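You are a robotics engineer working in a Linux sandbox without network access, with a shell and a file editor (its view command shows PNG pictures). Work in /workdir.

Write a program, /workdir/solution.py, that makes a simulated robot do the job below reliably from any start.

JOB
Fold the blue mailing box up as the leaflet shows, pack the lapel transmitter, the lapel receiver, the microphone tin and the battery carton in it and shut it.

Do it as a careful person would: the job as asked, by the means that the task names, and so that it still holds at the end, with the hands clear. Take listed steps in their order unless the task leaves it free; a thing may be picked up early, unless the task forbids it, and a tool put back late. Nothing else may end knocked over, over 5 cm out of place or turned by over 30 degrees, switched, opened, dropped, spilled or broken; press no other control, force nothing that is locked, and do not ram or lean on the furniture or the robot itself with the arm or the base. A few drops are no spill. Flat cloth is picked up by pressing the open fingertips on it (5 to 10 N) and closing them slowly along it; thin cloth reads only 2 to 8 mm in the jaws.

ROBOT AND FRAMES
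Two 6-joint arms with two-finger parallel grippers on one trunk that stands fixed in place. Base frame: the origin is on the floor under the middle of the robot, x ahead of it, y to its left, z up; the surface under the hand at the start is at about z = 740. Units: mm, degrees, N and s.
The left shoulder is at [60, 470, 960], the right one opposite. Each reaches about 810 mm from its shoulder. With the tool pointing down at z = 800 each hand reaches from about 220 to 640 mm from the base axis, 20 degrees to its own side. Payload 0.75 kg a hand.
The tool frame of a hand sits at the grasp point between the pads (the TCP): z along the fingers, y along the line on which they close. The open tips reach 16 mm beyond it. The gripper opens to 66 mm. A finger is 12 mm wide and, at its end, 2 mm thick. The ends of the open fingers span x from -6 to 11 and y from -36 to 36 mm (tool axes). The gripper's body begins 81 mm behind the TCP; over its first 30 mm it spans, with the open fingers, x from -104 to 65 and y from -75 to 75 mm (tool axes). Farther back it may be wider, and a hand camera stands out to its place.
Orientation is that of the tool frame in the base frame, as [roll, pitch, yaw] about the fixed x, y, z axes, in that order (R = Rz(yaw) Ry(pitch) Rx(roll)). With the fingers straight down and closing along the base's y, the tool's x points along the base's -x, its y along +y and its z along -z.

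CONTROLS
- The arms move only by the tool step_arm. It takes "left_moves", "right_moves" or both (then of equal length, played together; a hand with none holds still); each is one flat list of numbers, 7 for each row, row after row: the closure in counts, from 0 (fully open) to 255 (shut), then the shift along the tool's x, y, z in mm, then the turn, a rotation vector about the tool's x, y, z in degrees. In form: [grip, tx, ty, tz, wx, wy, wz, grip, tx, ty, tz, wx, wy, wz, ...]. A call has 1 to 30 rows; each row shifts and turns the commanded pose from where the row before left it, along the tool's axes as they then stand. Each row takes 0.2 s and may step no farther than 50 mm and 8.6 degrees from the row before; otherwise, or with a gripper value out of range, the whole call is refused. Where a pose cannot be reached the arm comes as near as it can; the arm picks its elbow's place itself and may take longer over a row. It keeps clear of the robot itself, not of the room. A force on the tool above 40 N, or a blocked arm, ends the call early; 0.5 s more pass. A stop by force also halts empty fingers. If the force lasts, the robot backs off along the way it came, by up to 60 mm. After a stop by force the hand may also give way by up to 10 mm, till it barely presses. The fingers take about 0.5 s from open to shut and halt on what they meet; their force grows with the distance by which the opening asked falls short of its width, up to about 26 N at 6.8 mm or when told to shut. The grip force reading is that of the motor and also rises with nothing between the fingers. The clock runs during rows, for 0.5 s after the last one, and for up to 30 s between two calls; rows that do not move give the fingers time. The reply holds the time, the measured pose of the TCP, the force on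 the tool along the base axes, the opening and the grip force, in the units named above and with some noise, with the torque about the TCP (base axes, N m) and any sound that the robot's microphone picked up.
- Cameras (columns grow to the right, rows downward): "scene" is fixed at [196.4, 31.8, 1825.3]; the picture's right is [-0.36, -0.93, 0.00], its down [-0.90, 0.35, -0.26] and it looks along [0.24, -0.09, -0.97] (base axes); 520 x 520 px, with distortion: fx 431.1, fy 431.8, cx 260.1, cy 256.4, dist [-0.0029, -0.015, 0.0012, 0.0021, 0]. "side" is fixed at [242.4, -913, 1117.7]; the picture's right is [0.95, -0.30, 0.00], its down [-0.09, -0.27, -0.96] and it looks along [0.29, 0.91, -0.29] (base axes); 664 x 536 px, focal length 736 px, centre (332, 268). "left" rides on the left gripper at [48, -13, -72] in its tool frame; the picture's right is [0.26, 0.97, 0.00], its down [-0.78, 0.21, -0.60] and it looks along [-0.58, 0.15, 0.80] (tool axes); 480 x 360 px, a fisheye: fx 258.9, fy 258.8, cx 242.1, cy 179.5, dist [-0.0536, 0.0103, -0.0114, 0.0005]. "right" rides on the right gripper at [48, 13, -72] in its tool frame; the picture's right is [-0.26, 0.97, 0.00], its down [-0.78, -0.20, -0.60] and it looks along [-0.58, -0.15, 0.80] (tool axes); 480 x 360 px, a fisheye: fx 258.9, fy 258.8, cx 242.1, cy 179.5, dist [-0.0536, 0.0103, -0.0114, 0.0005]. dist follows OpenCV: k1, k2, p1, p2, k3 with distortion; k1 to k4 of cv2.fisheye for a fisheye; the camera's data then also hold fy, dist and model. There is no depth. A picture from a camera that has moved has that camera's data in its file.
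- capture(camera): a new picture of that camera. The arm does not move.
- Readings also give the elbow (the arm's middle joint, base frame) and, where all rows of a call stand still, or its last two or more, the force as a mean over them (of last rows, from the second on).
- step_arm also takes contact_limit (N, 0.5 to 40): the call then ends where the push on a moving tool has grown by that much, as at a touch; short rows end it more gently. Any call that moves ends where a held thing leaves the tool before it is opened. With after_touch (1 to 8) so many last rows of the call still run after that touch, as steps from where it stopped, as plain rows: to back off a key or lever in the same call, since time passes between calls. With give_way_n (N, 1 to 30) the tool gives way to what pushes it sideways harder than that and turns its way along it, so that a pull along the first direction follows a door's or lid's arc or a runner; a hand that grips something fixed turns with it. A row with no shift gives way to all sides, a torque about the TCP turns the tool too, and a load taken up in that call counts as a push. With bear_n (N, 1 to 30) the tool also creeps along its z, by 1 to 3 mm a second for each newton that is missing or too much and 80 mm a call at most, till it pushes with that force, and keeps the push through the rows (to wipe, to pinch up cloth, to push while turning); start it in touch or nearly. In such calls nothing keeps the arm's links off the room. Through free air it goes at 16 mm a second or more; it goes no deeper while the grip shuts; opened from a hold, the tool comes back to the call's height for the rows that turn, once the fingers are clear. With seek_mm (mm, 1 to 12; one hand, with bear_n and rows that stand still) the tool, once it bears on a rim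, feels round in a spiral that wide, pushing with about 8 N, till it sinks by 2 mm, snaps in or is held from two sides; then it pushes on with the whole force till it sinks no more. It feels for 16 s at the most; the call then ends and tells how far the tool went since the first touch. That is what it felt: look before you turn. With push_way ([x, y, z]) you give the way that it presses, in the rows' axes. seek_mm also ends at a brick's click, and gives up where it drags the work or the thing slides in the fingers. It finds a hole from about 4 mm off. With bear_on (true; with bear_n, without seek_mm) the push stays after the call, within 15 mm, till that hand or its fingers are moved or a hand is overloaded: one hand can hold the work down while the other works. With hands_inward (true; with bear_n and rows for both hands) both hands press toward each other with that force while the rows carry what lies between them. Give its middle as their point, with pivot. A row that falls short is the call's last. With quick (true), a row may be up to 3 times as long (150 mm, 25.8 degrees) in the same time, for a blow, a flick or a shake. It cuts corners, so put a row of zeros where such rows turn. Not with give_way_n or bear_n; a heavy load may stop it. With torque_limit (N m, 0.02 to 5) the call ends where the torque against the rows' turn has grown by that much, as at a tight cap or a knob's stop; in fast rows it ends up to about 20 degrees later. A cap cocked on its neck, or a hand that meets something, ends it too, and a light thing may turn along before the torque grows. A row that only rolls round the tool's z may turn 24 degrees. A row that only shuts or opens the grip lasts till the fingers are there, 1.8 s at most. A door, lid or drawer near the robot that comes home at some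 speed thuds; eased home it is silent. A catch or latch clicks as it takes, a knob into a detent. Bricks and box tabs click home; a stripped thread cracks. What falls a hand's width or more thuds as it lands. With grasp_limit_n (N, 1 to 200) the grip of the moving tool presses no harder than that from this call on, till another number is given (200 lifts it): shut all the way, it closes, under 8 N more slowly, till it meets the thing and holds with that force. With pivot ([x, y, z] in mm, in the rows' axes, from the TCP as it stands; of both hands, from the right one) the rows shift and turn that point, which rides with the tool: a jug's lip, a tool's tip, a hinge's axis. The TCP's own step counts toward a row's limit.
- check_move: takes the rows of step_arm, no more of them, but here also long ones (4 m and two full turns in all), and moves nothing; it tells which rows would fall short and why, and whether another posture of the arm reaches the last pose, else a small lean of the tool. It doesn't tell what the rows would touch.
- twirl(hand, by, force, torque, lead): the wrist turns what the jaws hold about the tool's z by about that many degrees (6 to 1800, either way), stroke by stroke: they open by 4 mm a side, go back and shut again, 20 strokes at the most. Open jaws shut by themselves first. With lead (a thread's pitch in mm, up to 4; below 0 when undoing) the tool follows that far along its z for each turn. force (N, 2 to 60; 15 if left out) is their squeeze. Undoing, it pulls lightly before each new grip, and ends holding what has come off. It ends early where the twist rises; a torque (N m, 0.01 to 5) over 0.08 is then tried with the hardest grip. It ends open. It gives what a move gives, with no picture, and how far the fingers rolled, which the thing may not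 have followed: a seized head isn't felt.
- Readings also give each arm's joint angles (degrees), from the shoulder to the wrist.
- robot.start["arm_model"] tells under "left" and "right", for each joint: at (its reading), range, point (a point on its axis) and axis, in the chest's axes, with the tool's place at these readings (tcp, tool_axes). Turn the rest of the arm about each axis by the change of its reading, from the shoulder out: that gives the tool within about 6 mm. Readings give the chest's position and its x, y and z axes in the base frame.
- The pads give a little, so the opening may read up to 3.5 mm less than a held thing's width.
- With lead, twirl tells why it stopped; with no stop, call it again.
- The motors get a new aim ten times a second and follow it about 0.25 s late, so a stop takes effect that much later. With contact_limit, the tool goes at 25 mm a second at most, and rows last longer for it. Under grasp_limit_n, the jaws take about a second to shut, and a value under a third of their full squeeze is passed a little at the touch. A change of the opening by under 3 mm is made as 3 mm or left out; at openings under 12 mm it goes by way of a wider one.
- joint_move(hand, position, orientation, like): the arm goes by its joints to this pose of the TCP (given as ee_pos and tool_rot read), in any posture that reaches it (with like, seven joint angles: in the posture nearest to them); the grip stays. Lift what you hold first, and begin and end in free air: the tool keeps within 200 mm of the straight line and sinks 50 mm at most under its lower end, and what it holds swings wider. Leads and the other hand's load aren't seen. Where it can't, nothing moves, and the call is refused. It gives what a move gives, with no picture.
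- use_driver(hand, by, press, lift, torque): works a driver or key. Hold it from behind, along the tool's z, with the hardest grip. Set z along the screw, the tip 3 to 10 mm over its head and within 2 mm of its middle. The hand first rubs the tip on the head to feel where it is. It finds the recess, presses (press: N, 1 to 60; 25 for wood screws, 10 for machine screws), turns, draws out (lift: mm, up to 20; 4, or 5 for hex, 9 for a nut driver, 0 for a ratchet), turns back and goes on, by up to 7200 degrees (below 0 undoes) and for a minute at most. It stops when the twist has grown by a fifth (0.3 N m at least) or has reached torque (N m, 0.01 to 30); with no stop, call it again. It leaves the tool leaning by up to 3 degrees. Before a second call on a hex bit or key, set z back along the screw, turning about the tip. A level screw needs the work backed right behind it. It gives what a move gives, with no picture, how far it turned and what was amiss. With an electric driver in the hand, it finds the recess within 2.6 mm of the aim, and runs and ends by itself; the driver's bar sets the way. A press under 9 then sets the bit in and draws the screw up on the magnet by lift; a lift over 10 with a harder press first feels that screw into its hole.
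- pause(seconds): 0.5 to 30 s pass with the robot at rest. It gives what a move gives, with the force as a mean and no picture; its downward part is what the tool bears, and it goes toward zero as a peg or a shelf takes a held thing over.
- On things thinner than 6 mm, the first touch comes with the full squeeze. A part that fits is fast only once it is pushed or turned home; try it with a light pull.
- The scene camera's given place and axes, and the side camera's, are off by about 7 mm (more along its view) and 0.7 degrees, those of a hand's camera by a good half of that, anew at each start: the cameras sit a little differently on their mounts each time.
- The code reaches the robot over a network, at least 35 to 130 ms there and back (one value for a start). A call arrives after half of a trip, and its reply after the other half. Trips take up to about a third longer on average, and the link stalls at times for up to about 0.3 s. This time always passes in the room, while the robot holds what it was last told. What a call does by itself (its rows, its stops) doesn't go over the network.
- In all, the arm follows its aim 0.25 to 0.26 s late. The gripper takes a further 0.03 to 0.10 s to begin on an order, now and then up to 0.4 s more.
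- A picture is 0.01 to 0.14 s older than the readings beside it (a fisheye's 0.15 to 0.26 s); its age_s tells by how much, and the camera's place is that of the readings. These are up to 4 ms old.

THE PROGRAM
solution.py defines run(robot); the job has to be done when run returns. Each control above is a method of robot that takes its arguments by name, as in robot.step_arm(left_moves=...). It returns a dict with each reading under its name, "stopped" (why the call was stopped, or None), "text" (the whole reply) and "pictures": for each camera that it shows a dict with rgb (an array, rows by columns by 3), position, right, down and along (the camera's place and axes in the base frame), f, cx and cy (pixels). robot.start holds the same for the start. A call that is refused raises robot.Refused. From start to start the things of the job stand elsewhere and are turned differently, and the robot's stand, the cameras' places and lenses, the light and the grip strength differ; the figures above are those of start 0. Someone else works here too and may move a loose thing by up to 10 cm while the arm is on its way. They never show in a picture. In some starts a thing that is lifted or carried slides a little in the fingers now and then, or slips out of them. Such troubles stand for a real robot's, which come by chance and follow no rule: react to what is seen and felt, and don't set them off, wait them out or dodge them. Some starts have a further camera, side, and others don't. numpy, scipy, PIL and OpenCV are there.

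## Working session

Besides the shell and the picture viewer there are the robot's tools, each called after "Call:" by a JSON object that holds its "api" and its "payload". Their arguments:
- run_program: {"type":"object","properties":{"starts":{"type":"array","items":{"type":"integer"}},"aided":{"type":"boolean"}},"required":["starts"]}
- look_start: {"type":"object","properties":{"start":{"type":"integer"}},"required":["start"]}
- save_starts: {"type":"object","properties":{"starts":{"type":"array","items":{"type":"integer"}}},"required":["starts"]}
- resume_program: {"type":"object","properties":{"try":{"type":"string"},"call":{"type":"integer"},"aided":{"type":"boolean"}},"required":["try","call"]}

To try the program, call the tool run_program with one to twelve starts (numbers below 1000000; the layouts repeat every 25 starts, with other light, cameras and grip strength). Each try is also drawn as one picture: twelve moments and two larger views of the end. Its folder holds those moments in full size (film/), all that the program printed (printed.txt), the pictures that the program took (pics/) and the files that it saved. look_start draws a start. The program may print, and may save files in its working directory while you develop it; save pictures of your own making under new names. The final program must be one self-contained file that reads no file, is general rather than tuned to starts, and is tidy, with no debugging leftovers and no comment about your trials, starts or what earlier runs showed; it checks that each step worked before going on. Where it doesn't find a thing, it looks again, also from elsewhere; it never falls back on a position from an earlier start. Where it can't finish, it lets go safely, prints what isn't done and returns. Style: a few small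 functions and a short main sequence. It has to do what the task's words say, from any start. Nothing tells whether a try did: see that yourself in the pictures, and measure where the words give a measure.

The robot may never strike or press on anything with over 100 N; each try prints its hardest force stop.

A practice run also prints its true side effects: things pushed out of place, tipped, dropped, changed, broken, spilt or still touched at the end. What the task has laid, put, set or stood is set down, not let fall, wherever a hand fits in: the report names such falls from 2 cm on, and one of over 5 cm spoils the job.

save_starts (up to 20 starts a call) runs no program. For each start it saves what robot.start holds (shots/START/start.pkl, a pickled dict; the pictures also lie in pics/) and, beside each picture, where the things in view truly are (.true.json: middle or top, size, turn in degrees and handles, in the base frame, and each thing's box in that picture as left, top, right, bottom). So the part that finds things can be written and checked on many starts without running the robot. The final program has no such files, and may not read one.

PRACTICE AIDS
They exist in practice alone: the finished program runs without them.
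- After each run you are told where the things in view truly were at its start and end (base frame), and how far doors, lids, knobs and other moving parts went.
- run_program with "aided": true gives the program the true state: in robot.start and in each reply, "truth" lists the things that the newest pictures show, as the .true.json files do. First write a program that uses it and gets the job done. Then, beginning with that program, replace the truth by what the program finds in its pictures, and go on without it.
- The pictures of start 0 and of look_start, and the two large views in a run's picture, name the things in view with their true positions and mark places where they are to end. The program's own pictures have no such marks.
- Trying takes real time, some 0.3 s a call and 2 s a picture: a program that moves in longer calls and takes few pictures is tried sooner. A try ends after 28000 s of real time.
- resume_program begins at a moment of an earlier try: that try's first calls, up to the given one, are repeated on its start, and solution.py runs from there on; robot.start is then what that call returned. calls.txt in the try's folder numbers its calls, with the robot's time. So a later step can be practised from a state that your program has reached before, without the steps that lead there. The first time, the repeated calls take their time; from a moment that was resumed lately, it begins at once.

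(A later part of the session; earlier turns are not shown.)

```bash
cd /workdir; python3 - <<'E'
import json
for l in open('runs/141_start171/forces.txt'):
    d=json.loads(l)
    if 400<=d[0]<=462 and d[1][-1] in('pry','lift_edge','fold_over','insist','hold_down'): print(d[0],d[1][-1],'L',d[3][0],d[3][1],d[3][4],' R',d[4][4])
E
head -4 runs/141_start171/log.txt; grep calib runs/141_start171/log.txt
```

```text
400 pry L [0.0, -0.7, 2.4] [0.0, 0.0, 0.0] [-1.7, -0.4, 0.5]  R [-4.3, 0.1, 0.3]
401 pry L [-2.3, 0.8, 12.3] [0.0, 0.0, -5.0] [-4.5, 1.9, -0.3]  R [-4.2, 0.1, 0.3]
402 pry L [-15.1, 5.7, 3.1] [19.0, -0.0, -5.0] [4.0, 4.3, 0.2]  R [-3.8, 0.2, 0.5]
403 lift_edge L [-12.9, 2.8, -6.1] [19.0, -0.0, 1.0] [4.2, 4.0, 0.4]  R [-3.7, 0.2, 0.6]
404 lift_edge L [-13.5, 1.9, -7.7] [19.1, -0.0, 1.0] [4.8, 3.1, 1.4]  R [-3.2, -0.1, 0.6]
405 lift_edge L [-12.6, 2.2, -7.6] [19.2, -0.0, 0.3] [5.0, 3.1, 1.7]  R [-3.1, -0.3, 0.8]
406 lift_edge L [-12.4, 0.2, -7.5] [19.4, -0.0, -0.5] [5.1, 3.3, 0.8]  R [-3.0, -0.2, 0.9]
407 lift_edge L [-11.8, 2.4, -6.4] [19.6, -0.0, -1.1] [5.1, 3.2, 0.3]  R [-3.1, -0.2, 0.9]
408 lift_edge L [-12.1, 1.9, -5.9] [19.9, -0.0, -1.4] [5.7, 3.4, 1.6]  R [-3.0, -0.2, 0.9]
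409 lift_edge L [-12.3, 0.8, -4.3] [20.1, -0.0, -2.4] [6.2, 3.5, 1.4]  R [-2.9, -0.1, 0.9]
410 pry L [0.9, -0.5, 3.5] [0.0, 0.0, 0.0] [-1.0, 0.5, 0.2]  R [-3.0, -0.1, 0.5]
412 fold_over L [-5.7, 5.7, 3.2] [2.9, 0.0, -4.6] [1.8, 5.9, -4.7]  R [-2.6, 0.3, 0.7]
414 insist L [1.4, -4.5, -4.8] [1.2, -3.3, -2.1] [-1.2, -4.5, 2.8]  R [-2.7, 0.4, 0.4]
416 insist L [-0.3, -0.4, 2.7] [1.8, -0.7, -3.9] [0.4, 5.3, -4.1]  R [-2.6, 0.5, 0.4]
418 insist L [0.1, -0.3, -4.7] [1.7, -3.8, -1.5] [-0.2, -4.0, 3.3]  R [-2.6, 0.4, 0.3]
420 insist L [-0.5, -1.2, 2.8] [1.7, -1.2, -3.8] [-0.2, 3.4, -3.6]  R [-2.6, 0.6, 0.3]
421 fold_over L [5.5, -7.1, -4.0] [0.0, 0.0, 0.0] [-1.0, 0.1, 1.6]  R [-2.6, 0.6, 0.3]
436 hold_down L [-1.7, 0.9, -0.9] [0.0, 0.0, 0.0] [-0.3, 0.3, -0.2]  R [-3.7, 0.3, -1.4]
437 hold_down L [-1.5, 0.4, -0.8] [0.0, 0.0, 0.0] [-0.2, 0.2, -0.1]  R [-3.9, 0.1, 0.4]
439 pry L [2.1, -1.1, 3.3] [0.0, 0.0, 0.0] [-2.9, 0.1, 0.4]  R [-4.0, 0.1, 0.4]
440 pry L [-5.0, 4.9, 12.0] [0.0, 0.0, -5.0] [-5.8, 1.2, -0.4]  R [-3.9, 0.1, 0.4]
441 pry L [-13.6, 4.4, 4.0] [19.0, 0.1, -5.0] [5.5, 4.8, 1.1]  R [-3.5, 0.2, 0.6]
442 lift_edge L [-12.7, 3.4, -3.7] [19.0, 0.1, 1.0] [7.2, 3.4, 4.8]  R [-2.7, -0.1, 0.5]
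443 lift_edge L [-12.1, 3.0, -5.1] [19.1, 0.1, 1.0] [8.6, 3.0, 5.8]  R [-2.7, -0.1, 0.5]
444 lift_edge L [-8.9, 1.1, -5.4] [19.2, 0.1, -1.3] [10.1, 3.0, 3.4]  R [-2.7, -0.0, 0.5]
445 lift_edge L [-8.1, -1.4, -5.7] [19.2, 0.1, -2.9] [11.8, 3.3, 3.1]  R [-2.7, -0.0, 0.5]
446 lift_edge L [-6.5, -2.8, -5.3] [19.0, 0.1, -4.9] [12.8, 3.5, 1.3]  R [-2.9, 0.1, 0.6]
447 pry L [1.4, -0.6, 3.2] [0.0, 0.0, 0.0] [-2.3, -0.4, 0.5]  R [-2.7, 0.2, 0.4]
449 fold_over L [-4.7, 5.1, 6.3] [2.9, 0.1, -4.6] [-0.6, -1.2, 0.7]  R [-2.3, 0.7, 0.4]
451 insist L [-2.9, 2.4, 5.6] [3.0, 0.7, -4.8] [0.5, -0.7, -0.5]  R [-2.3, 0.7, 0.4]
453 insist L [-2.5, -1.1, 4.7] [2.6, 1.1, -4.5] [0.6, -0.6, -0.6]  R [-2.2, 0.7, 0.4]
455 insist L [1.1, -3.1, 3.0] [2.3, 1.4, -4.0] [0.3, 0.2, -0.9]  R [-2.3, 0.8, 0.4]
457 insist L [-2.1, 0.0, 1.0] [2.2, 1.2, -3.5] [0.1, 0.7, -1.1]  R [-2.3, 0.9, 0.4]
458 fold_over L [6.3, -6.6, -4.9] [0.0, 0.0, 0.0] [-0.9, 0.2, 1.9]  R [-2.2, 0.8, 0.4]
> 0 find_blank
< ok 2s d0 [417.0, -70.0] -10.0 
> 4 survey
  calib [-0.2 -0.3  0.1  0.1  0.3  2.   2.8 -4.2 -4.8] [-0.5  0.1  0.2  1.6 -0.7  3.9  2.2 -3.9  2.1] place err [ 2.5 -3.6  0.3]
  calib [-0.2 -0.3  0.1  0.1  0.3  2.   2.8 -4.2 -4.8] [-0.5  0.1  0.2  1.6 -0.7  3.9  2.2 -3.9  2.1] place err [ 2.5 -3.6  0.3]
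  calib [-0.2 -0.4  0.2  0.1  0.3  1.8  1.8 -4.8 -5.2] [-0.5  0.   0.4  1.5 -0.7  3.9  1.7 -4.   2.4] place err [ 1.9 -3.3  0.2]
```

```bash
cd /workdir; cat dev/p[0-9]*.py > solution.py; cp solution.py dev/final_v3.py; python3 -m py_compile solution.py; python3 -m pyflakes solution.py 2>/dev/null; wc -l solution.py; grep -n "open(\|truth\|pickle" solution.py
```

```text
1668 solution.py
```

Call:
{"api": "run_program", "payload": {"starts": [179,180,181,182,183,184,185,186,187,188,189,190]}}

```text
start 179: the program ran to its end; ended at 1235 s after 596 calls; force stops 0; side effects: none; picture: runs/142_start179/film.png
truly, at the start (base frame, mm): blue mailing box middle [380.0, -31.0, 741.0], turned 20.0 degrees; lapel transmitter middle [582.0, -278.0, 750.0], turned 11.0 degrees; blue mailing box inside top [380.0, -29.0, 743.0], turned 20.0 degrees; lapel receiver middle [617.0, -388.0, 750.0], turned -92.0 degrees; microphone tin middle [431.0, 357.0, 749.0], turned 63.0 degrees; battery carton middle [626.0, 308.0, 748.0], turned -44.0 degrees; blue mailing box lid middle [308.0, 168.0, 741.0], turned to -0.0 degrees (shut 90.0, open 0.0); blue mailing box back wall middle [343.0, 71.0, 741.0], turned to -0.0 degrees (shut 90.0, open 0.0); blue mailing box right lid wing middle [418.0, 211.0, 741.0], turned to 0.0 degrees (shut 90.0, open 0.0); blue mailing box left front ear middle [297.0, -176.0, 741.0], turned to -0.0 degrees (shut 90.0, open 0.0); blue mailing box lid flap middle [275.0, 260.0, 741.0], turned to 0.0 degrees (shut 90.0, open 0.0); blue mailing box left lid wing middle [197.0, 131.0, 741.0], turned to 0.0 degrees (shut 90.0, open 0.0); blue mailing box front wall middle [417.0, -133.0, 741.0], turned to -0.0 degrees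 (shut 90.0, open 0.0); blue mailing box left side middle [260.0, -75.0, 741.0], turned to 0.0 degrees (shut 90.0, open 0.0); blue mailing box right back ear middle [464.0, 114.0, 741.0], turned to 0.0 degrees (shut 90.0, open 0.0); blue mailing box wall top middle [428.0, -161.0, 741.0], turned to -0.0 degrees (shut 90.0, open 0.0)
truly, at the end (base frame, mm): blue mailing box middle [405.0, -16.0, 741.0], turned 2.0 degrees; lapel transmitter middle [449.0, -37.0, 753.0], turned -88.0 degrees; blue mailing box inside top [405.0, -14.0, 743.0], turned 2.0 degrees; lapel receiver middle [362.0, -41.0, 753.0], turned -88.0 degrees; microphone tin middle [442.0, 20.0, 752.0], turned -5.0 degrees; battery carton middle [363.0, 14.0, 751.0], turned -89.0 degrees; blue mailing box left front ear middle [335.0, -96.0, 768.0], turned to 89.6 degrees (shut 90.0, open 0.0); blue mailing box wall top middle [407.0, -94.0, 795.0], turned to 89.3 degrees (shut 90.0, open 0.0); blue mailing box front wall middle [407.0, -97.0, 768.0], turned to 89.5 degrees (shut 90.0, open 0.0); blue mailing box left back ear middle [331.0, 61.0, 768.0], turned to 89.5 degrees (shut 90.0, open 0.0); blue mailing box inner wall middle [407.0, -90.0, 769.0], turned to 90.0 degrees (shut 90.0, open 0.0)
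truly, parts that move: blue mailing box lid turns from 90 (shut) to 0 (open) degrees: -0 at the start, -0.7 to 94.7 on the way, 94.2 at the end; blue mailing box back wall turns from 90 (shut) to 0 (open) degrees: -0 at the start, -0.2 to 90.5 on the way, 87.8 at the end; blue mailing box right lid wing turns from 90 (shut) to 0 (open) degrees: 0 at the start, 0 to 160.9 on the way, 88.5 at the end; blue mailing box left front ear turns from 90 (shut) to 0 (open) degrees: -0 at the start, -56.5 to 151.4 on the way, 89.6 at the end; blue mailing box lid flap turns from 90 (shut) to 0 (open) degrees: 0 at the start, 0 to 119.9 on the way, 85.6 at the end; blue mailing box left lid wing turns from 90 (shut) to 0 (open) degrees: 0 at the start, 0 to 147.4 on the way, 88.1 at the end; blue mailing box front wall turns from 90 (shut) to 0 (open) degrees: -0 at the start, -0 to 90.5 on the way, 89.5 at the end; blue mailing box left side turns from 90 (shut) to 0 (open) degrees: 0 at the start, 0 to 154.2 on the way, 89.8 at the end

start 180: the program ran to its end; ended at 1210 s after 580 calls; force stops 0; side effects: none; picture: runs/142_start180/film.png
truly, at the start (base frame, mm): blue mailing box middle [451.0, -54.0, 741.0], turned 17.0 degrees; lapel transmitter middle [473.0, -329.0, 750.0], turned -14.0 degrees; blue mailing box inside top [451.0, -52.0, 743.0], turned 17.0 degrees; lapel receiver middle [628.0, -361.0, 750.0], turned -119.0 degrees; microphone tin middle [562.0, 298.0, 749.0], turned 133.0 degrees; battery carton middle [512.0, 439.0, 748.0], turned -14.0 degrees; blue mailing box left front ear middle [359.0, -193.0, 741.0], turned to -0.0 degrees (shut 90.0, open 0.0); blue mailing box left side middle [328.0, -90.0, 741.0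], turned to 0.0 degrees (shut 90.0, open 0.0); blue mailing box front wall middle [482.0, -157.0, 741.0], turned to -0.0 degrees (shut 90.0, open 0.0); blue mailing box wall top middle [491.0, -186.0, 741.0], turned to -0.0 degrees (shut 90.0, open 0.0); blue mailing box inner wall middle [499.0, -214.0, 741.0], turned to -0.0 degrees (shut 90.0, open 0.0); blue mailing box left back ear middle [297.0, 13.0, 741.0], turned to 0.0 degrees (shut 90.0, open 0.0); blue mailing box left lid wing middle [277.0, 118.0, 741.0], turned to 0.0 degrees (shut 90.0, open 0.0); blue mailing box lid middle [390.0, 149.0, 741.0], turned to 0.0 degrees (shut 90.0, open 0.0); blue mailing box back wall middle [420.0, 50.0, 741.0], turned to -0.0 degrees (shut 90.0, open 0.0); blue mailing box right front ear middle [605.0, -120.0, 741.0], turned to -0.0 degrees (shut 90.0, open 0.0)
truly, at the end (base frame, mm): blue mailing box middle [407.0, -13.0, 741.0], turned 1.0 degrees; lapel transmitter middle [450.0, -34.0, 753.0], turned -87.0 degrees; blue mailing box inside top [407.0, -12.0, 743.0], turned 1.0 degrees; lapel receiver middle [367.0, -38.0, 753.0], turned -88.0 degrees; microphone tin middle [444.0, 22.0, 752.0], turned 109.0 degrees; battery carton middle [360.0, 16.0, 751.0], turned -90.0 degrees; blue mailing box left front ear middle [336.0, -93.0, 768.0], turned to 89.6 degrees (shut 90.0, open 0.0); blue mailing box wall top middle [408.0, -92.0, 795.0], turned to 90.1 degrees (shut 90.0, open 0.0); blue mailing box front wall middle [408.0, -95.0, 768.0], turned to 89.5 degrees (shut 90.0, open 0.0); blue mailing box inner wall middle [408.0, -88.0, 768.0], turned to 89.1 degrees (shut 90.0, open 0.0); blue mailing box left back ear middle [334.0, 64.0, 768.0], turned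 to 89.5 degrees (shut 90.0, open 0.0); blue mailing box lid flap middle [408.0, -83.0, 768.0], turned to 85.9 degrees (shut 90.0, open 0.0)
truly, parts that move: blue mailing box left front ear turns from 90 (shut) to 0 (open) degrees: -0 at the start, -50.1 to 150.4 on the way, 89.6 at the end; blue mailing box left side turns from 90 (shut) to 0 (open) degrees: 0 at the start, 0 to 152.4 on the way, 89.7 at the end; blue mailing box front wall turns from 90 (shut) to 0 (open) degrees: -0 at the start, -0 to 90.5 on the way, 89.5 at the end; blue mailing box wall top turns from 90 (shut) to 0 (open) degrees: -0 at the start, -0 to 97.2 on the way, 90.1 at the end; blue mailing box inner wall turns from 90 (shut) to 0 (open) degrees: -0 at the start, -0 to 109.8 on the way, 89.1 at the end; blue mailing box left back ear turns from 90 (shut) to 0 (open) degrees: 0 at the start, -50.1 to 151.8 on the way, 89.5 at the end; blue mailing box left lid wing turns from 90 (shut) to 0 (open) degrees: 0 at the start, 0 to 148.4 on the way, 88.1 at the end; blue mailing box lid turns from 90 (shut) to 0 (open) degrees: 0 at the start, -0.5 to 94.4 on the way, 93.8 at the end

start 181: the program ran to its end; ended at 1254 s after 617 calls; force stops 1, the hardest at 40 N; side effects: none; picture: runs/142_start181/film.png
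truly, at the start (base frame, mm): blue mailing box middle [403.0, -41.0, 741.0], turned 12.0 degrees; lapel transmitter middle [248.0, -291.0, 750.0], turned -82.0 degrees; blue mailing box inside top [403.0, -40.0, 743.0], turned 12.0 degrees; lapel receiver middle [442.0, -377.0, 750.0], turned -112.0 degrees; microphone tin middle [329.0, 447.0, 749.0], turned 140.0 degrees; battery carton middle [499.0, 367.0, 748.0], turned 66.0 degrees; blue mailing box lid middle [360.0, 165.0, 741.0], turned to 0.0 degrees (shut 90.0, open 0.0); blue mailing box left lid wing middle [245.0, 145.0, 741.0], turned to 0.0 degrees (shut 90.0, open 0.0); blue mailing box back wall middle [381.0, 65.0, 741.0], turned to -0.0 degrees (shut 90.0, open 0.0); blue mailing box lid flap middle [340.0, 262.0, 741.0], turned to 0.0 degrees (shut 90.0, open 0.0); blue mailing box left back ear middle [256.0, 38.0, 741.0], turned to 0.0 degrees (shut 90.0, open 0.0); blue mailing box left front ear middle [300.0, -173.0, 741.0], turned to -0.0 degrees (shut 90.0, open 0.0); blue mailing box right lid wing middle [474.0, 193.0, 741.0], turned to 0.0 degrees (shut 90.0, open 0.0); blue mailing box left side middle [278.0, -68.0, 741.0], turned to 0.0 degrees (shut 90.0, open 0.0); blue mailing box front wall middle [425.0, -147.0, 741.0], turned to -0.0 degrees (shut 90.0, open 0.0); blue mailing box wall top middle [431.0, -177.0, 741.0], turned to -0.0 degrees (shut 90.0, open 0.0)
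truly, at the end (base frame, mm): blue mailing box middle [399.0, -10.0, 741.0], turned 1.0 degrees; lapel transmitter middle [444.0, -31.0, 753.0], turned -90.0 degrees; blue mailing box inside top [399.0, -8.0, 743.0], turned 1.0 degrees; lapel receiver middle [360.0, -34.0, 753.0], turned -88.0 degrees; microphone tin middle [435.0, 27.0, 752.0], turned 82.0 degrees; battery carton middle [356.0, 21.0, 751.0], turned 91.0 degrees; blue mailing box left front ear middle [328.0, -89.0, 768.0], turned to 89.6 degrees (shut 90.0, open 0.0); blue mailing box wall top middle [401.0, -88.0, 795.0], turned to 90.4 degrees (shut 90.0, open 0.0); blue mailing box front wall middle [401.0, -92.0, 768.0], turned to 89.5 degrees (shut 90.0, open 0.0); blue mailing box left back ear middle [326.0, 67.0, 768.0], turned to 89.5 degrees (shut 90.0, open 0.0); blue mailing box inner wall middle [400.0, -85.0, 768.0], turned to 88.8 degrees (shut 90.0, open 0.0); blue mailing box lid flap middle [400.0, -80.0, 768.0], turned to 85.7 degrees (shut 90.0, open 0.0)
truly, parts that move: blue mailing box lid turns from 90 (shut) to 0 (open) degrees: 0 at the start, -0.8 to 94.2 on the way, 94.1 at the end; blue mailing box left lid wing turns from 90 (shut) to 0 (open) degrees: 0 at the start, 0 to 145.5 on the way, 88.1 at the end; blue mailing box back wall turns from 90 (shut) to 0 (open) degrees: -0 at the start, -0.2 to 90.5 on the way, 88.3 at the end; blue mailing box lid flap turns from 90 (shut) to 0 (open) degrees: 0 at the start, 0 to 121.4 on the way, 85.7 at the end; blue mailing box left back ear turns from 90 (shut) to 0 (open) degrees: 0 at the start, -61.5 to 153.6 on the way, 89.5 at the end; blue mailing box left front ear turns from 90 (shut) to 0 (open) degrees: -0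 at the start, -61.5 to 151.2 on the way, 89.6 at the end; blue mailing box right lid wing turns from 90 (shut) to 0 (open) degrees: 0 at the start, 0 to 160.9 on the way, 89.2 at the end; blue mailing box left side turns from 90 (shut) to 0 (open) degrees: 0 at the start, 0 to 155.6 on the way, 89.8 at the end
Trying again: the microphone tin is not in the fingers.

start 182: the program ran to its end; ended at 1249 s after 575 calls; force stops 0; side effects: none; picture: runs/142_start182/film.png
truly, at the start (base frame, mm): blue mailing box middle [424.0, 38.0, 741.0], turned -9.0 degrees; lapel transmitter middle [374.0, -306.0, 750.0], turned 45.0 degrees; blue mailing box inside top [425.0, 40.0, 743.0], turned -9.0 degrees; lapel receiver middle [544.0, -331.0, 750.0], turned -29.0 degrees; microphone tin middle [694.0, 319.0, 749.0], turned -38.0 degrees; battery carton middle [475.0, 491.0, 748.0], turned -116.0 degrees; blue mailing box inner wall middle [398.0, -128.0, 741.0], turned to -0.0 degrees (shut 90.0, open 0.0); blue mailing box wall top middle [403.0, -99.0, 741.0], turned to -0.0 degrees (shut 90.0, open 0.0); blue mailing box left front ear middle [281.0, -48.0, 741.0], turned to -0.0 degrees (shut 90.0, open 0.0); blue mailing box front wall middle [408.0, -69.0, 741.0], turned to -0.0 degrees (shut 90.0, open 0.0); blue mailing box left back ear middle [314.0, 164.0, 741.0], turned to 0.0 degrees (shut 90.0, open 0.0); blue mailing box left lid wing middle [341.0, 268.0, 741.0], turned to 0.0 degrees (shut 90.0, open 0.0); blue mailing box back wall middle [441.0, 145.0, 741.0], turned to -0.0 degrees (shut 90.0, open 0.0); blue mailing box lid middle [457.0, 247.0, 741.0], turned to 0.0 degrees (shut 90.0, open 0.0); blue mailing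 box left side middle [298.0, 58.0, 741.0], turned to 0.0 degrees (shut 90.0, open 0.0); blue mailing box lid flap middle [472.0, 344.0, 741.0], turned to 0.0 degrees (shut 90.0, open 0.0)
truly, at the end (base frame, mm): blue mailing box middle [404.0, -14.0, 741.0], turned 2.0 degrees; lapel transmitter middle [440.0, -37.0, 753.0], turned 91.0 degrees; blue mailing box inside top [404.0, -12.0, 743.0], turned 2.0 degrees; lapel receiver middle [363.0, -40.0, 753.0], turned -89.0 degrees; microphone tin middle [440.0, 23.0, 752.0], turned -69.0 degrees; battery carton middle [358.0, 14.0, 751.0], turned -88.0 degrees; blue mailing box left front ear middle [334.0, -94.0, 768.0], turned to 89.6 degrees (shut 90.0, open 0.0); blue mailing box wall top middle [407.0, -92.0, 795.0], turned to 89.4 degrees (shut 90.0, open 0.0); blue mailing box front wall middle [407.0, -96.0, 768.0], turned to 89.5 degrees (shut 90.0, open 0.0); blue mailing box left back ear middle [330.0, 63.0, 768.0], turned to 89.5 degrees (shut 90.0, open 0.0); blue mailing box inner wall middle [406.0, -89.0, 769.0], turned to 89.8 degrees (shut 90.0, open 0.0)
truly, parts that move: blue mailing box inner wall turns from 90 (shut) to 0 (open) degrees: -0 at the start, -0 to 110.4 on the way, 89.8 at the end; blue mailing box wall top turns from 90 (shut) to 0 (open) degrees: -0 at the start, -0 to 97.5 on the way, 89.4 at the end; blue mailing box left front ear turns from 90 (shut) to 0 (open) degrees: -0 at the start, -50 to 151.1 on the way, 89.6 at the end; blue mailing box front wall turns from 90 (shut) to 0 (open) degrees: -0 at the start, -0 to 90.5 on the way, 89.5 at the end; blue mailing box left back ear turns from 90 (shut) to 0 (open) degrees: 0 at the start, -50 to 152.2 on the way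, 89.5 at the end; blue mailing box left lid wing turns from 90 (shut) to 0 (open) degrees: 0 at the start, 0 to 148.7 on the way, 88.1 at the end; blue mailing box back wall turns from 90 (shut) to 0 (open) degrees: -0 at the start, -0.1 to 90.5 on the way, 88.5 at the end; blue mailing box lid turns from 90 (shut) to 0 (open) degrees: 0 at the start, -0.9 to 94.6 on the way, 93.8 at the end

start 183: the program ran to its end; ended at 1248 s after 597 calls; force stops 0; side effects: none; picture: runs/142_start183/film.png
truly, at the start (base frame, mm): blue mailing box middle [375.0, 65.0, 741.0], turned -34.0 degrees; lapel transmitter middle [445.0, -357.0, 750.0], turned 172.0 degrees; blue mailing box inside top [376.0, 66.0, 743.0], turned -34.0 degrees; lapel receiver middle [345.0, -229.0, 750.0], turned 41.0 degrees; microphone tin middle [387.0, 585.0, 749.0], turned 156.0 degrees; battery carton middle [337.0, 468.0, 748.0], turned 150.0 degrees; blue mailing box left lid wing middle [397.0, 308.0, 741.0], turned to 0.0 degrees (shut 90.0, open 0.0); blue mailing box lid flap middle [548.0, 322.0, 741.0], turned to 0.0 degrees (shut 90.0, open 0.0); blue mailing box lid middle [493.0, 240.0, 741.0], turned to 0.0 degrees (shut 90.0, open 0.0); blue mailing box inner wall middle [282.0, -74.0, 741.0], turned to -0.0 degrees (shut 90.0, open 0.0); blue mailing box wall top middle [298.0, -50.0, 741.0], turned to -0.0 degrees (shut 90.0, open 0.0); blue mailing box front wall middle [315.0, -25.0, 741.0], turned to -0.0 degrees (shut 90.0, open 0.0); blue mailing box left back ear middle [329.0, 225.0, 741.0], turned to 0.0 degrees (shut 90.0, open 0.0); blue mailing box left front ear middle [209.0, 47.0, 741.0], turned to -0.0 degrees (shut 90.0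, open 0.0); blue mailing box right front ear middle [421.0, -96.0, 741.0], turned to -0.0 degrees (shut 90.0, open 0.0); blue mailing box back wall middle [436.0, 154.0, 741.0], turned to -0.0 degrees (shut 90.0, open 0.0)
truly, at the end (base frame, mm): blue mailing box middle [410.0, -8.0, 741.0], turned 2.0 degrees; lapel transmitter middle [447.0, -33.0, 753.0], turned 93.0 degrees; blue mailing box inside top [410.0, -7.0, 743.0], turned 2.0 degrees; lapel receiver middle [358.0, -35.0, 753.0], turned 93.0 degrees; microphone tin middle [448.0, 30.0, 752.0], turned 30.0 degrees; battery carton middle [364.0, 19.0, 751.0], turned 93.0 degrees; blue mailing box left front ear middle [340.0, -89.0, 768.0], turned to 89.6 degrees (shut 90.0, open 0.0); blue mailing box wall top middle [413.0, -87.0, 795.0], turned to 90.0 degrees (shut 90.0, open 0.0); blue mailing box left back ear middle [335.0, 68.0, 768.0], turned to 89.5 degrees (shut 90.0, open 0.0); blue mailing box front wall middle [413.0, -90.0, 768.0], turned to 89.5 degrees (shut 90.0, open 0.0)
truly, parts that move: blue mailing box left lid wing turns from 90 (shut) to 0 (open) degrees: 0 at the start, 0 to 149.3 on the way, 88.1 at the end; blue mailing box lid flap turns from 90 (shut) to 0 (open) degrees: 0 at the start, 0 to 121.2 on the way, 85.3 at the end; blue mailing box lid turns from 90 (shut) to 0 (open) degrees: 0 at the start, -1 to 94.7 on the way, 94.5 at the end; blue mailing box inner wall turns from 90 (shut) to 0 (open) degrees: -0 at the start, -0 to 110 on the way, 89.3 at the end; blue mailing box wall top turns from 90 (shut) to 0 (open) degrees: -0 at the start, -0 to 97.2 on the way, 90 at the end; blue mailing box front wall turns from 90 (shut) to 0 (open) degrees: -0 at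 the start, -0 to 90.5 on the way, 89.5 at the end; blue mailing box left back ear turns from 90 (shut) to 0 (open) degrees: 0 at the start, -54.4 to 150 on the way, 89.5 at the end; blue mailing box left front ear turns from 90 (shut) to 0 (open) degrees: -0 at the start, -54.4 to 152.1 on the way, 89.6 at the end
Trying again: the microphone tin is not in the fingers.

start 184: the program ran to its end; ended at 1421 s after 675 calls; force stops 0; side effects: none; picture: runs/142_start184/film.png
truly, at the start (base frame, mm): blue mailing box middle [362.0, 77.0, 741.0], turned -12.0 degrees; lapel transmitter middle [373.0, -286.0, 750.0], turned 49.0 degrees; blue mailing box inside top [362.0, 79.0, 743.0], turned -12.0 degrees; lapel receiver middle [541.0, -254.0, 750.0], turned 1.0 degrees; microphone tin middle [664.0, 331.0, 749.0], turned -170.0 degrees; battery carton middle [316.0, 447.0, 748.0], turned -45.0 degrees; blue mailing box back wall middle [385.0, 183.0, 741.0], turned to -0.0 degrees (shut 90.0, open 0.0); blue mailing box lid middle [406.0, 284.0, 741.0], turned to 0.0 degrees (shut 90.0, open 0.0); blue mailing box left back ear middle [259.0, 209.0, 741.0], turned to 0.0 degrees (shut 90.0, open 0.0); blue mailing box left lid wing middle [292.0, 312.0, 741.0], turned to 0.0 degrees (shut 90.0, open 0.0); blue mailing box inner wall middle [327.0, -86.0, 741.0], turned to -0.0 degrees (shut 90.0, open 0.0); blue mailing box wall top middle [333.0, -58.0, 741.0], turned to -0.0 degrees (shut 90.0, open 0.0); blue mailing box front wall middle [339.0, -29.0, 741.0], turned to -0.0 degrees (shut 90.0, open 0.0); blue mailing box left front ear middle [214.0, -1.0, 741.0], turned to -0.0 degrees (shut 90.0, open 0.0); blue mailing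 box right back ear middle [510.0, 156.0, 741.0], turned to 0.0 degrees (shut 90.0, open 0.0); blue mailing box left side middle [237.0, 104.0, 741.0], turned to 0.0 degrees (shut 90.0, open 0.0)
truly, at the end (base frame, mm): blue mailing box middle [400.0, -15.0, 741.0], turned 1.0 degrees; lapel transmitter middle [436.0, -37.0, 753.0], turned 93.0 degrees; blue mailing box inside top [400.0, -13.0, 743.0], turned 1.0 degrees; lapel receiver middle [358.0, -40.0, 753.0], turned -88.0 degrees; microphone tin middle [438.0, 19.0, 752.0], turned 155.0 degrees; battery carton middle [356.0, 15.0, 751.0], turned -89.0 degrees; blue mailing box left front ear middle [329.0, -94.0, 768.0], turned to 89.6 degrees (shut 90.0, open 0.0); blue mailing box wall top middle [401.0, -93.0, 795.0], turned to 89.6 degrees (shut 90.0, open 0.0); blue mailing box front wall middle [402.0, -96.0, 768.0], turned to 89.5 degrees (shut 90.0, open 0.0); blue mailing box left back ear middle [326.0, 63.0, 768.0], turned to 89.5 degrees (shut 90.0, open 0.0); blue mailing box inner wall middle [401.0, -89.0, 768.0], turned to 89.6 degrees (shut 90.0, open 0.0); blue mailing box lid flap middle [401.0, -85.0, 767.0], turned to 85.7 degrees (shut 90.0, open 0.0)
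truly, parts that move: blue mailing box back wall turns from 90 (shut) to 0 (open) degrees: -0 at the start, -0.3 to 90.5 on the way, 88.9 at the end; blue mailing box lid turns from 90 (shut) to 0 (open) degrees: 0 at the start, -0.7 to 94.1 on the way, 94.1 at the end; blue mailing box left back ear turns from 90 (shut) to 0 (open) degrees: 0 at the start, -54.5 to 154.6 on the way, 89.5 at the end; blue mailing box left lid wing turns from 90 (shut) to 0 (open) degrees: 0 at the start, 0 to 149.4 on the way, 88.8 at the end; blue mailing box inner wall turns from 90 (shut) to 0 (open) degrees: -0 at the start, -0.3 to 109 on the way, 89.6 at the end; blue mailing box wall top turns from 90 (shut) to 0 (open) degrees: -0 at the start, -0.4 to 97.5 on the way, 89.6 at the end; blue mailing box front wall turns from 90 (shut) to 0 (open) degrees: -0 at the start, -1.2 to 90.5 on the way, 89.5 at the end; blue mailing box left front ear turns from 90 (shut) to 0 (open) degrees: -0 at the start, -54.5 to 151.2 on the way, 89.6 at the end
Trying again: the front has not stayed folded.

start 185: the program ran to its end; ended at 1301 s after 615 calls; force stops 0; side effects: none; picture: runs/142_start185/film.png
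truly, at the start (base frame, mm): blue mailing box middle [388.0, -31.0, 741.0], turned 1.0 degrees; lapel transmitter middle [514.0, -312.0, 750.0], turned -90.0 degrees; blue mailing box inside top [388.0, -30.0, 743.0], turned 1.0 degrees; lapel receiver middle [383.0, -343.0, 750.0], turned -22.0 degrees; microphone tin middle [565.0, 422.0, 749.0], turned -160.0 degrees; battery carton middle [548.0, 304.0, 748.0], turned 34.0 degrees; blue mailing box left front ear middle [261.0, -141.0, 741.0], turned to -0.0 degrees (shut 90.0, open 0.0); blue mailing box front wall middle [389.0, -140.0, 741.0], turned to -0.0 degrees (shut 90.0, open 0.0); blue mailing box wall top middle [390.0, -170.0, 741.0], turned to -0.0 degrees (shut 90.0, open 0.0); blue mailing box inner wall middle [390.0, -199.0, 741.0], turned to -0.0 degrees (shut 90.0, open 0.0); blue mailing box left side middle [260.0, -33.0, 741.0], turned to 0.0 degrees (shut 90.0, open 0.0); blue mailing box back wall middle [387.0, 77.0, 741.0], turned to -0.0 degrees (shut 90.0, open 0.0); blue mailing box left back ear middle [259.0, 74.0, 741.0], turned to 0.0 degrees (shut 90.0, open 0.0); blue mailing box lid middle [385.0, 180.0, 741.0], turned to 0.0 degrees (shut 90.0, open 0.0); blue mailing box left lid wing middle [268.0, 182.0, 741.0], turned to 0.0 degrees (shut 90.0, open 0.0); blue mailing box right front ear middle [517.0, -137.0, 741.0], turned to -0.0 degrees (shut 90.0, open 0.0)
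truly, at the end (base frame, mm): blue mailing box middle [407.0, -13.0, 741.0], turned 2.0 degrees; lapel transmitter middle [451.0, -35.0, 753.0], turned -90.0 degrees; blue mailing box inside top [407.0, -11.0, 743.0], turned 2.0 degrees; lapel receiver middle [366.0, -40.0, 753.0], turned -90.0 degrees; microphone tin middle [443.0, 26.0, 752.0], turned 164.0 degrees; battery carton middle [360.0, 13.0, 751.0], turned 94.0 degrees; blue mailing box left front ear middle [338.0, -94.0, 768.0], turned to 89.6 degrees (shut 90.0, open 0.0); blue mailing box wall top middle [410.0, -92.0, 795.0], turned to 89.9 degrees (shut 90.0, open 0.0); blue mailing box front wall middle [410.0, -95.0, 768.0], turned to 89.5 degrees (shut 90.0, open 0.0); blue mailing box inner wall middle [410.0, -88.0, 768.0], turned to 89.3 degrees (shut 90.0, open 0.0); blue mailing box left back ear middle [331.0, 62.0, 768.0], turned to 89.5 degrees (shut 90.0, open 0.0)
truly, parts that move: blue mailing box left front ear turns from 90 (shut) to 0 (open) degrees: -0 at the start, -55.5 to 151 on the way, 89.6 at the end; blue mailing box front wall turns from 90 (shut) to 0 (open) degrees: -0 at the start, -0 to 90.5 on the way, 89.5 at the end; blue mailing box wall top turns from 90 (shut) to 0 (open) degrees: -0 at the start, -0 to 97.4 on the way, 89.9 at the end; blue mailing box inner wall turns from 90 (shut) to 0 (open) degrees: -0 at the start, -0 to 109.7 on the way, 89.3 at the end; blue mailing box left side turns from 90 (shut) to 0 (open) degrees: 0 at the start, 0 to 154 on the way, 89.7 at the end; blue mailing box back wall turns from 90 (shut) to 0 (open) degrees: -0 at the start, -0.2 to 90.5 on the way, 87.8 at the end; blue mailing box left back ear turns from 90 (shut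) to 0 (open) degrees: 0 at the start, -55.5 to 153.5 on the way, 89.5 at the end; blue mailing box lid turns from 90 (shut) to 0 (open) degrees: 0 at the start, -0.9 to 94.7 on the way, 94.7 at the end
Trying again: the microphone tin is not in the fingers.

start 186: the program ran to its end; ended at 1216 s after 581 calls; force stops 0; side effects: none; picture: runs/142_start186/film.png
truly, at the start (base frame, mm): blue mailing box middle [439.0, 167.0, 741.0], turned -174.0 degrees; lapel transmitter middle [425.0, -308.0, 750.0], turned 4.0 degrees; blue mailing box inside top [440.0, 166.0, 743.0], turned -174.0 degrees; lapel receiver middle [280.0, -326.0, 750.0], turned 88.0 degrees; microphone tin middle [252.0, 352.0, 749.0], turned -31.0 degrees; battery carton middle [395.0, 462.0, 748.0], turned 70.0 degrees; blue mailing box front wall middle [428.0, 275.0, 741.0], turned to -0.0 degrees (shut 90.0, open 0.0); blue mailing box right front ear middle [300.0, 260.0, 741.0], turned to -0.0 degrees (shut 90.0, open 0.0); blue mailing box wall top middle [424.0, 305.0, 741.0], turned to -0.0 degrees (shut 90.0, open 0.0); blue mailing box inner wall middle [421.0, 334.0, 741.0], turned to -0.0 degrees (shut 90.0, open 0.0); blue mailing box right side middle [312.0, 153.0, 741.0], turned to 0.0 degrees (shut 90.0, open 0.0); blue mailing box left front ear middle [555.0, 288.0, 741.0], turned to -0.0 degrees (shut 90.0, open 0.0); blue mailing box right lid wing middle [346.0, -59.0, 741.0], turned to 0.0 degrees (shut 90.0, open 0.0); blue mailing box left side middle [567.0, 181.0, 741.0], turned to 0.0 degrees (shut 90.0, open 0.0); blue mailing box right back ear middle [324.0, 47.0, 741.0], turned to 0.0 degrees (shut 90.0, open 0.0); blue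 mailing box back wall middle [451.0, 60.0, 741.0], turned to -0.0 degrees (shut 90.0, open 0.0)
truly, at the end (base frame, mm): blue mailing box middle [405.0, -8.0, 741.0], turned 180.0 degrees; lapel transmitter middle [448.0, -31.0, 753.0], turned -90.0 degrees; blue mailing box inside top [405.0, -10.0, 743.0], turned 180.0 degrees; lapel receiver middle [357.0, -33.0, 753.0], turned 90.0 degrees; microphone tin middle [441.0, 26.0, 752.0], turned -86.0 degrees; battery carton middle [357.0, 23.0, 751.0], turned 90.0 degrees; blue mailing box right back ear middle [333.0, -87.0, 768.0], turned to 89.5 degrees (shut 90.0, open 0.0); blue mailing box right front ear middle [333.0, 70.0, 768.0], turned to 89.6 degrees (shut 90.0, open 0.0); blue mailing box back wall middle [405.0, -91.0, 768.0], turned to 88.0 degrees (shut 90.0, open 0.0); blue mailing box wall top middle [405.0, 70.0, 795.0], turned to 89.5 degrees (shut 90.0, open 0.0)
truly, parts that move: blue mailing box front wall turns from 90 (shut) to 0 (open) degrees: -0 at the start, -0 to 90.5 on the way, 89.5 at the end; blue mailing box right front ear turns from 90 (shut) to 0 (open) degrees: -0 at the start, -56.6 to 152.5 on the way, 89.6 at the end; blue mailing box wall top turns from 90 (shut) to 0 (open) degrees: -0 at the start, -0 to 97.6 on the way, 89.5 at the end; blue mailing box inner wall turns from 90 (shut) to 0 (open) degrees: -0 at the start, -0 to 109.2 on the way, 89.7 at the end; blue mailing box right side turns from 90 (shut) to 0 (open) degrees: 0 at the start, 0 to 154.2 on the way, 89.8 at the end; blue mailing box left front ear turns from 90 (shut) to 0 (open) degrees: -0 at the start, -67.5 to 147.2 on the way, 89.6 at the end; blue mailing box right lid wing turns from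 90 (shut) to 0 (open) degrees: 0 at the start, 0 to 148.3 on the way, 88.1 at the end; blue mailing box left side turns from 90 (shut) to 0 (open) degrees: 0 at the start, 0 to 158.6 on the way, 89.3 at the end

start 187: the program ran to its end; ended at 1190 s after 578 calls; force stops 1, the hardest at 40 N; side effects: none; picture: runs/142_start187/film.png
truly, at the start (base frame, mm): blue mailing box middle [438.0, -47.0, 741.0], turned -15.0 degrees; lapel transmitter middle [385.0, -338.0, 750.0], turned -3.0 degrees; blue mailing box inside top [438.0, -45.0, 743.0], turned -15.0 degrees; lapel receiver middle [473.0, -421.0, 750.0], turned -102.0 degrees; microphone tin middle [313.0, 323.0, 749.0], turned -106.0 degrees; battery carton middle [470.0, 432.0, 748.0], turned -41.0 degrees; blue mailing box inner wall middle [395.0, -209.0, 741.0], turned to -0.0 degrees (shut 90.0, open 0.0); blue mailing box wall top middle [402.0, -180.0, 741.0], turned to -0.0 degrees (shut 90.0, open 0.0); blue mailing box front wall middle [410.0, -152.0, 741.0], turned to -0.0 degrees (shut 90.0, open 0.0); blue mailing box left front ear middle [286.0, -118.0, 741.0], turned to -0.0 degrees (shut 90.0, open 0.0); blue mailing box right front ear middle [534.0, -184.0, 741.0], turned to -0.0 degrees (shut 90.0, open 0.0); blue mailing box left back ear middle [342.0, 90.0, 741.0], turned to 0.0 degrees (shut 90.0, open 0.0); blue mailing box left lid wing middle [379.0, 191.0, 741.0], turned to 0.0 degrees (shut 90.0, open 0.0); blue mailing box left side middle [314.0, -14.0, 741.0], turned to 0.0 degrees (shut 90.0, open 0.0); blue mailing box back wall middle [466.0, 58.0, 741.0], turned to -0.0 degrees (shut 90.0, open 0.0); blue mailing box lid middle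 [492.0, 157.0, 741.0], turned to 0.0 degrees (shut 90.0, open 0.0)
truly, at the end (base frame, mm): blue mailing box middle [417.0, -25.0, 741.0], turned 2.0 degrees; lapel transmitter middle [462.0, -46.0, 753.0], turned -87.0 degrees; blue mailing box inside top [417.0, -23.0, 743.0], turned 2.0 degrees; lapel receiver middle [375.0, -53.0, 753.0], turned -88.0 degrees; microphone tin middle [452.0, 11.0, 752.0], turned -151.0 degrees; battery carton middle [369.0, 2.0, 751.0], turned -88.0 degrees; blue mailing box left front ear middle [348.0, -106.0, 768.0], turned to 89.6 degrees (shut 90.0, open 0.0); blue mailing box wall top middle [420.0, -103.0, 795.0], turned to 89.6 degrees (shut 90.0, open 0.0); blue mailing box front wall middle [420.0, -106.0, 768.0], turned to 89.5 degrees (shut 90.0, open 0.0); blue mailing box inner wall middle [420.0, -99.0, 768.0], turned to 89.6 degrees (shut 90.0, open 0.0); blue mailing box lid flap middle [420.0, -95.0, 766.0], turned to 85.2 degrees (shut 90.0, open 0.0)
truly, parts that move: blue mailing box inner wall turns from 90 (shut) to 0 (open) degrees: -0 at the start, -0 to 110.1 on the way, 89.6 at the end; blue mailing box wall top turns from 90 (shut) to 0 (open) degrees: -0 at the start, -0 to 97.9 on the way, 89.6 at the end; blue mailing box front wall turns from 90 (shut) to 0 (open) degrees: -0 at the start, -0 to 90.5 on the way, 89.5 at the end; blue mailing box left front ear turns from 90 (shut) to 0 (open) degrees: -0 at the start, -36.5 to 152.9 on the way, 89.6 at the end; blue mailing box right front ear turns from 90 (shut) to 0 (open) degrees: -0 at the start, -64.3 to 146.3 on the way, 89.6 at the end; blue mailing box left back ear turns from 90 (shut) to 0 (open) degrees: 0 at the start, -36.5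 to 150.7 on the way, 89.5 at the end; blue mailing box left lid wing turns from 90 (shut) to 0 (open) degrees: 0 at the start, 0 to 148.4 on the way, 88.1 at the end; blue mailing box left side turns from 90 (shut) to 0 (open) degrees: 0 at the start, 0 to 148.9 on the way, 89.7 at the end
Trying again: the microphone tin is not in the fingers.

start 188: the program ran to its end; ended at 1262 s after 587 calls; force stops 0; side effects: none; picture: runs/142_start188/film.png
truly, at the start (base frame, mm): blue mailing box middle [452.0, 107.0, 741.0], turned 154.0 degrees; lapel transmitter middle [563.0, -224.0, 750.0], turned 60.0 degrees; blue mailing box inside top [451.0, 105.0, 743.0], turned 154.0 degrees; lapel receiver middle [399.0, -309.0, 750.0], turned 68.0 degrees; microphone tin middle [367.0, 455.0, 749.0], turned -19.0 degrees; battery carton middle [581.0, 460.0, 748.0], turned 91.0 degrees; blue mailing box lid middle [360.0, -84.0, 741.0], turned to 0.0 degrees (shut 90.0, open 0.0); blue mailing box right lid wing middle [253.0, -36.0, 741.0], turned to 0.0 degrees (shut 90.0, open 0.0); blue mailing box back wall middle [405.0, 9.0, 741.0], turned to -0.0 degrees (shut 90.0, open 0.0); blue mailing box lid flap middle [317.0, -172.0, 741.0], turned to 0.0 degrees (shut 90.0, open 0.0); blue mailing box left lid wing middle [464.0, -137.0, 741.0], turned to 0.0 degrees (shut 90.0, open 0.0); blue mailing box right back ear middle [290.0, 65.0, 741.0], turned to 0.0 degrees (shut 90.0, open 0.0); blue mailing box left back ear middle [520.0, -46.0, 741.0], turned to 0.0 degrees (shut 90.0, open 0.0); blue mailing box right front ear middle [383.0, 259.0, 741.0], turned to -0.0 degrees (shut 90.0, open 0.0); blue mailing box inner wall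 middle [524.0, 258.0, 741.0], turned to -0.0 degrees (shut 90.0, open 0.0); blue mailing box right side middle [336.0, 162.0, 741.0], turned to 0.0 degrees (shut 90.0, open 0.0)
truly, at the end (base frame, mm): blue mailing box middle [404.0, -11.0, 741.0], turned 180.0 degrees; lapel transmitter middle [439.0, -35.0, 753.0], turned 90.0 degrees; blue mailing box inside top [404.0, -13.0, 743.0], turned 180.0 degrees; lapel receiver middle [358.0, -33.0, 753.0], turned 90.0 degrees; microphone tin middle [444.0, 27.0, 752.0], turned -108.0 degrees; battery carton middle [360.0, 21.0, 751.0], turned 90.0 degrees; blue mailing box right back ear middle [332.0, -89.0, 768.0], turned to 89.5 degrees (shut 90.0, open 0.0); blue mailing box right front ear middle [332.0, 68.0, 768.0], turned to 89.6 degrees (shut 90.0, open 0.0); blue mailing box back wall middle [404.0, -94.0, 768.0], turned to 87.7 degrees (shut 90.0, open 0.0)
truly, parts that move: blue mailing box lid turns from 90 (shut) to 0 (open) degrees: 0 at the start, -0.5 to 94.7 on the way, 94.4 at the end; blue mailing box right lid wing turns from 90 (shut) to 0 (open) degrees: 0 at the start, 0 to 149 on the way, 88.3 at the end; blue mailing box back wall turns from 90 (shut) to 0 (open) degrees: -0 at the start, -0.1 to 90.5 on the way, 87.7 at the end; blue mailing box lid flap turns from 90 (shut) to 0 (open) degrees: 0 at the start, 0 to 121.2 on the way, 85.3 at the end; blue mailing box left lid wing turns from 90 (shut) to 0 (open) degrees: 0 at the start, 0 to 160.1 on the way, 88.3 at the end; blue mailing box right back ear turns from 90 (shut) to 0 (open) degrees: 0 at the start, -55.2 to 152.7 on the way, 89.5 at the end; blue mailing box left back ear turns from 90 (shut) to 0 (open) degrees: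 0 at the start, -69.3 to 151.3 on the way, 89.5 at the end; blue mailing box right front ear turns from 90 (shut) to 0 (open) degrees: -0 at the start, -55.3 to 150.5 on the way, 89.6 at the end

start 189: the program ran to its end; ended at 1274 s after 599 calls; force stops 0; side effects: none; picture: runs/142_start189/film.png
truly, at the start (base frame, mm): blue mailing box middle [468.0, 45.0, 741.0], turned -178.0 degrees; lapel transmitter middle [453.0, -394.0, 750.0], turned -91.0 degrees; blue mailing box inside top [468.0, 43.0, 743.0], turned -178.0 degrees; lapel receiver middle [513.0, -314.0, 750.0], turned -76.0 degrees; microphone tin middle [589.0, 347.0, 749.0], turned 150.0 degrees; battery carton middle [370.0, 361.0, 748.0], turned 123.0 degrees; blue mailing box right front ear middle [336.0, 147.0, 741.0], turned to -0.0 degrees (shut 90.0, open 0.0); blue mailing box right side middle [339.0, 40.0, 741.0], turned to 0.0 degrees (shut 90.0, open 0.0); blue mailing box front wall middle [463.0, 153.0, 741.0], turned to -0.0 degrees (shut 90.0, open 0.0); blue mailing box wall top middle [462.0, 183.0, 741.0], turned to -0.0 degrees (shut 90.0, open 0.0); blue mailing box inner wall middle [461.0, 212.0, 741.0], turned to -0.0 degrees (shut 90.0, open 0.0); blue mailing box right back ear middle [344.0, -68.0, 741.0], turned to 0.0 degrees (shut 90.0, open 0.0); blue mailing box right lid wing middle [358.0, -174.0, 741.0], turned to 0.0 degrees (shut 90.0, open 0.0); blue mailing box back wall middle [472.0, -63.0, 741.0], turned to -0.0 degrees (shut 90.0, open 0.0); blue mailing box lid middle [475.0, -166.0, 741.0], turned to 0.0 degrees (shut 90.0, open 0.0); blue mailing box left front ear middle [591.0, 157.0, 741.0], turned to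 -0.0 degrees (shut 90.0, open 0.0)
truly, at the end (base frame, mm): blue mailing box middle [402.0, -9.0, 741.0], turned 178.0 degrees; lapel transmitter middle [441.0, -34.0, 753.0], turned -88.0 degrees; blue mailing box inside top [402.0, -11.0, 743.0], turned 178.0 degrees; lapel receiver middle [361.0, -33.0, 753.0], turned -92.0 degrees; microphone tin middle [441.0, 24.0, 752.0], turned 115.0 degrees; battery carton middle [356.0, 22.0, 751.0], turned 87.0 degrees; blue mailing box right back ear middle [328.0, -86.0, 768.0], turned to 89.5 degrees (shut 90.0, open 0.0); blue mailing box right front ear middle [332.0, 71.0, 768.0], turned to 89.6 degrees (shut 90.0, open 0.0); blue mailing box back wall middle [400.0, -92.0, 768.0], turned to 87.7 degrees (shut 90.0, open 0.0)
truly, parts that move: blue mailing box right front ear turns from 90 (shut) to 0 (open) degrees: -0 at the start, -59.3 to 148.8 on the way, 89.6 at the end; blue mailing box right side turns from 90 (shut) to 0 (open) degrees: 0 at the start, 0 to 155.1 on the way, 89.8 at the end; blue mailing box front wall turns from 90 (shut) to 0 (open) degrees: -0 at the start, -0 to 90.5 on the way, 89.5 at the end; blue mailing box wall top turns from 90 (shut) to 0 (open) degrees: -0 at the start, -0 to 97.7 on the way, 89.6 at the end; blue mailing box inner wall turns from 90 (shut) to 0 (open) degrees: -0 at the start, -0 to 109.9 on the way, 89.6 at the end; blue mailing box right back ear turns from 90 (shut) to 0 (open) degrees: 0 at the start, -59.2 to 154.1 on the way, 89.5 at the end; blue mailing box right lid wing turns from 90 (shut) to 0 (open) degrees: 0 at the start, 0 to 148.4 on the way, 88.1 at the end; blue mailing box back wall turns from 90 (shut) to 0 (open) degrees: -0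 at the start, -0.1 to 90.5 on the way, 87.7 at the end

start 190: the program ran to its end; ended at 1202 s after 578 calls; force stops 0; side effects: none; picture: runs/142_start190/film.png
truly, at the start (base frame, mm): blue mailing box middle [445.0, -81.0, 741.0], turned 17.0 degrees; lapel transmitter middle [522.0, -424.0, 750.0], turned -85.0 degrees; blue mailing box inside top [444.0, -79.0, 743.0], turned 17.0 degrees; lapel receiver middle [412.0, -379.0, 750.0], turned -82.0 degrees; microphone tin middle [267.0, 292.0, 749.0], turned 91.0 degrees; battery carton middle [409.0, 385.0, 748.0], turned -128.0 degrees; blue mailing box inner wall middle [493.0, -241.0, 741.0], turned to -0.0 degrees (shut 90.0, open 0.0); blue mailing box wall top middle [484.0, -213.0, 741.0], turned to -0.0 degrees (shut 90.0, open 0.0); blue mailing box front wall middle [476.0, -185.0, 741.0], turned to -0.0 degrees (shut 90.0, open 0.0); blue mailing box lid middle [384.0, 121.0, 741.0], turned to 0.0 degrees (shut 90.0, open 0.0); blue mailing box left lid wing middle [270.0, 91.0, 741.0], turned to 0.0 degrees (shut 90.0, open 0.0); blue mailing box left front ear middle [353.0, -221.0, 741.0], turned to -0.0 degrees (shut 90.0, open 0.0); blue mailing box back wall middle [413.0, 23.0, 741.0], turned to -0.0 degrees (shut 90.0, open 0.0); blue mailing box left back ear middle [291.0, -15.0, 741.0], turned to 0.0 degrees (shut 90.0, open 0.0); blue mailing box lid flap middle [355.0, 216.0, 741.0], turned to 0.0 degrees (shut 90.0, open 0.0); blue mailing box left side middle [322.0, -118.0, 741.0], turned to 0.0 degrees (shut 90.0, open 0.0)
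truly, at the end (base frame, mm): blue mailing box middle [404.0, -14.0, 741.0], turned 1.0 degrees; lapel transmitter middle [447.0, -36.0, 753.0], turned -89.0 degrees; blue mailing box inside top [404.0, -12.0, 743.0], turned 1.0 degrees; lapel receiver middle [362.0, -40.0, 753.0], turned -89.0 degrees; microphone tin middle [439.0, 21.0, 752.0], turned 45.0 degrees; battery carton middle [355.0, 14.0, 751.0], turned -88.0 degrees; blue mailing box left front ear middle [334.0, -94.0, 768.0], turned to 89.6 degrees (shut 90.0, open 0.0); blue mailing box wall top middle [406.0, -92.0, 795.0], turned to 89.5 degrees (shut 90.0, open 0.0); blue mailing box front wall middle [406.0, -96.0, 768.0], turned to 89.5 degrees (shut 90.0, open 0.0); blue mailing box inner wall middle [406.0, -89.0, 769.0], turned to 89.8 degrees (shut 90.0, open 0.0); blue mailing box left back ear middle [330.0, 63.0, 768.0], turned to 89.5 degrees (shut 90.0, open 0.0); blue mailing box lid flap middle [406.0, -84.0, 766.0], turned to 85.2 degrees (shut 90.0, open 0.0)
truly, parts that move: blue mailing box inner wall turns from 90 (shut) to 0 (open) degrees: -0 at the start, -0 to 110.5 on the way, 89.8 at the end; blue mailing box wall top turns from 90 (shut) to 0 (open) degrees: -0 at the start, -0 to 97.6 on the way, 89.5 at the end; blue mailing box front wall turns from 90 (shut) to 0 (open) degrees: -0 at the start, -0 to 90.5 on the way, 89.5 at the end; blue mailing box lid turns from 90 (shut) to 0 (open) degrees: 0 at the start, -1.4 to 94.7 on the way, 94.6 at the end; blue mailing box left lid wing turns from 90 (shut) to 0 (open) degrees: 0 at the start, 0 to 149.5 on the way, 88.1 at the end; blue mailing box left front ear turns from 90 (shut) to 0 (open) degrees: -0 at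 the start, -54.2 to 152.2 on the way, 89.6 at the end; blue mailing box back wall turns from 90 (shut) to 0 (open) degrees: -0 at the start, -0.2 to 90.5 on the way, 87.8 at the end; blue mailing box left back ear turns from 90 (shut) to 0 (open) degrees: 0 at the start, -54.1 to 153.4 on the way, 89.5 at the end
```

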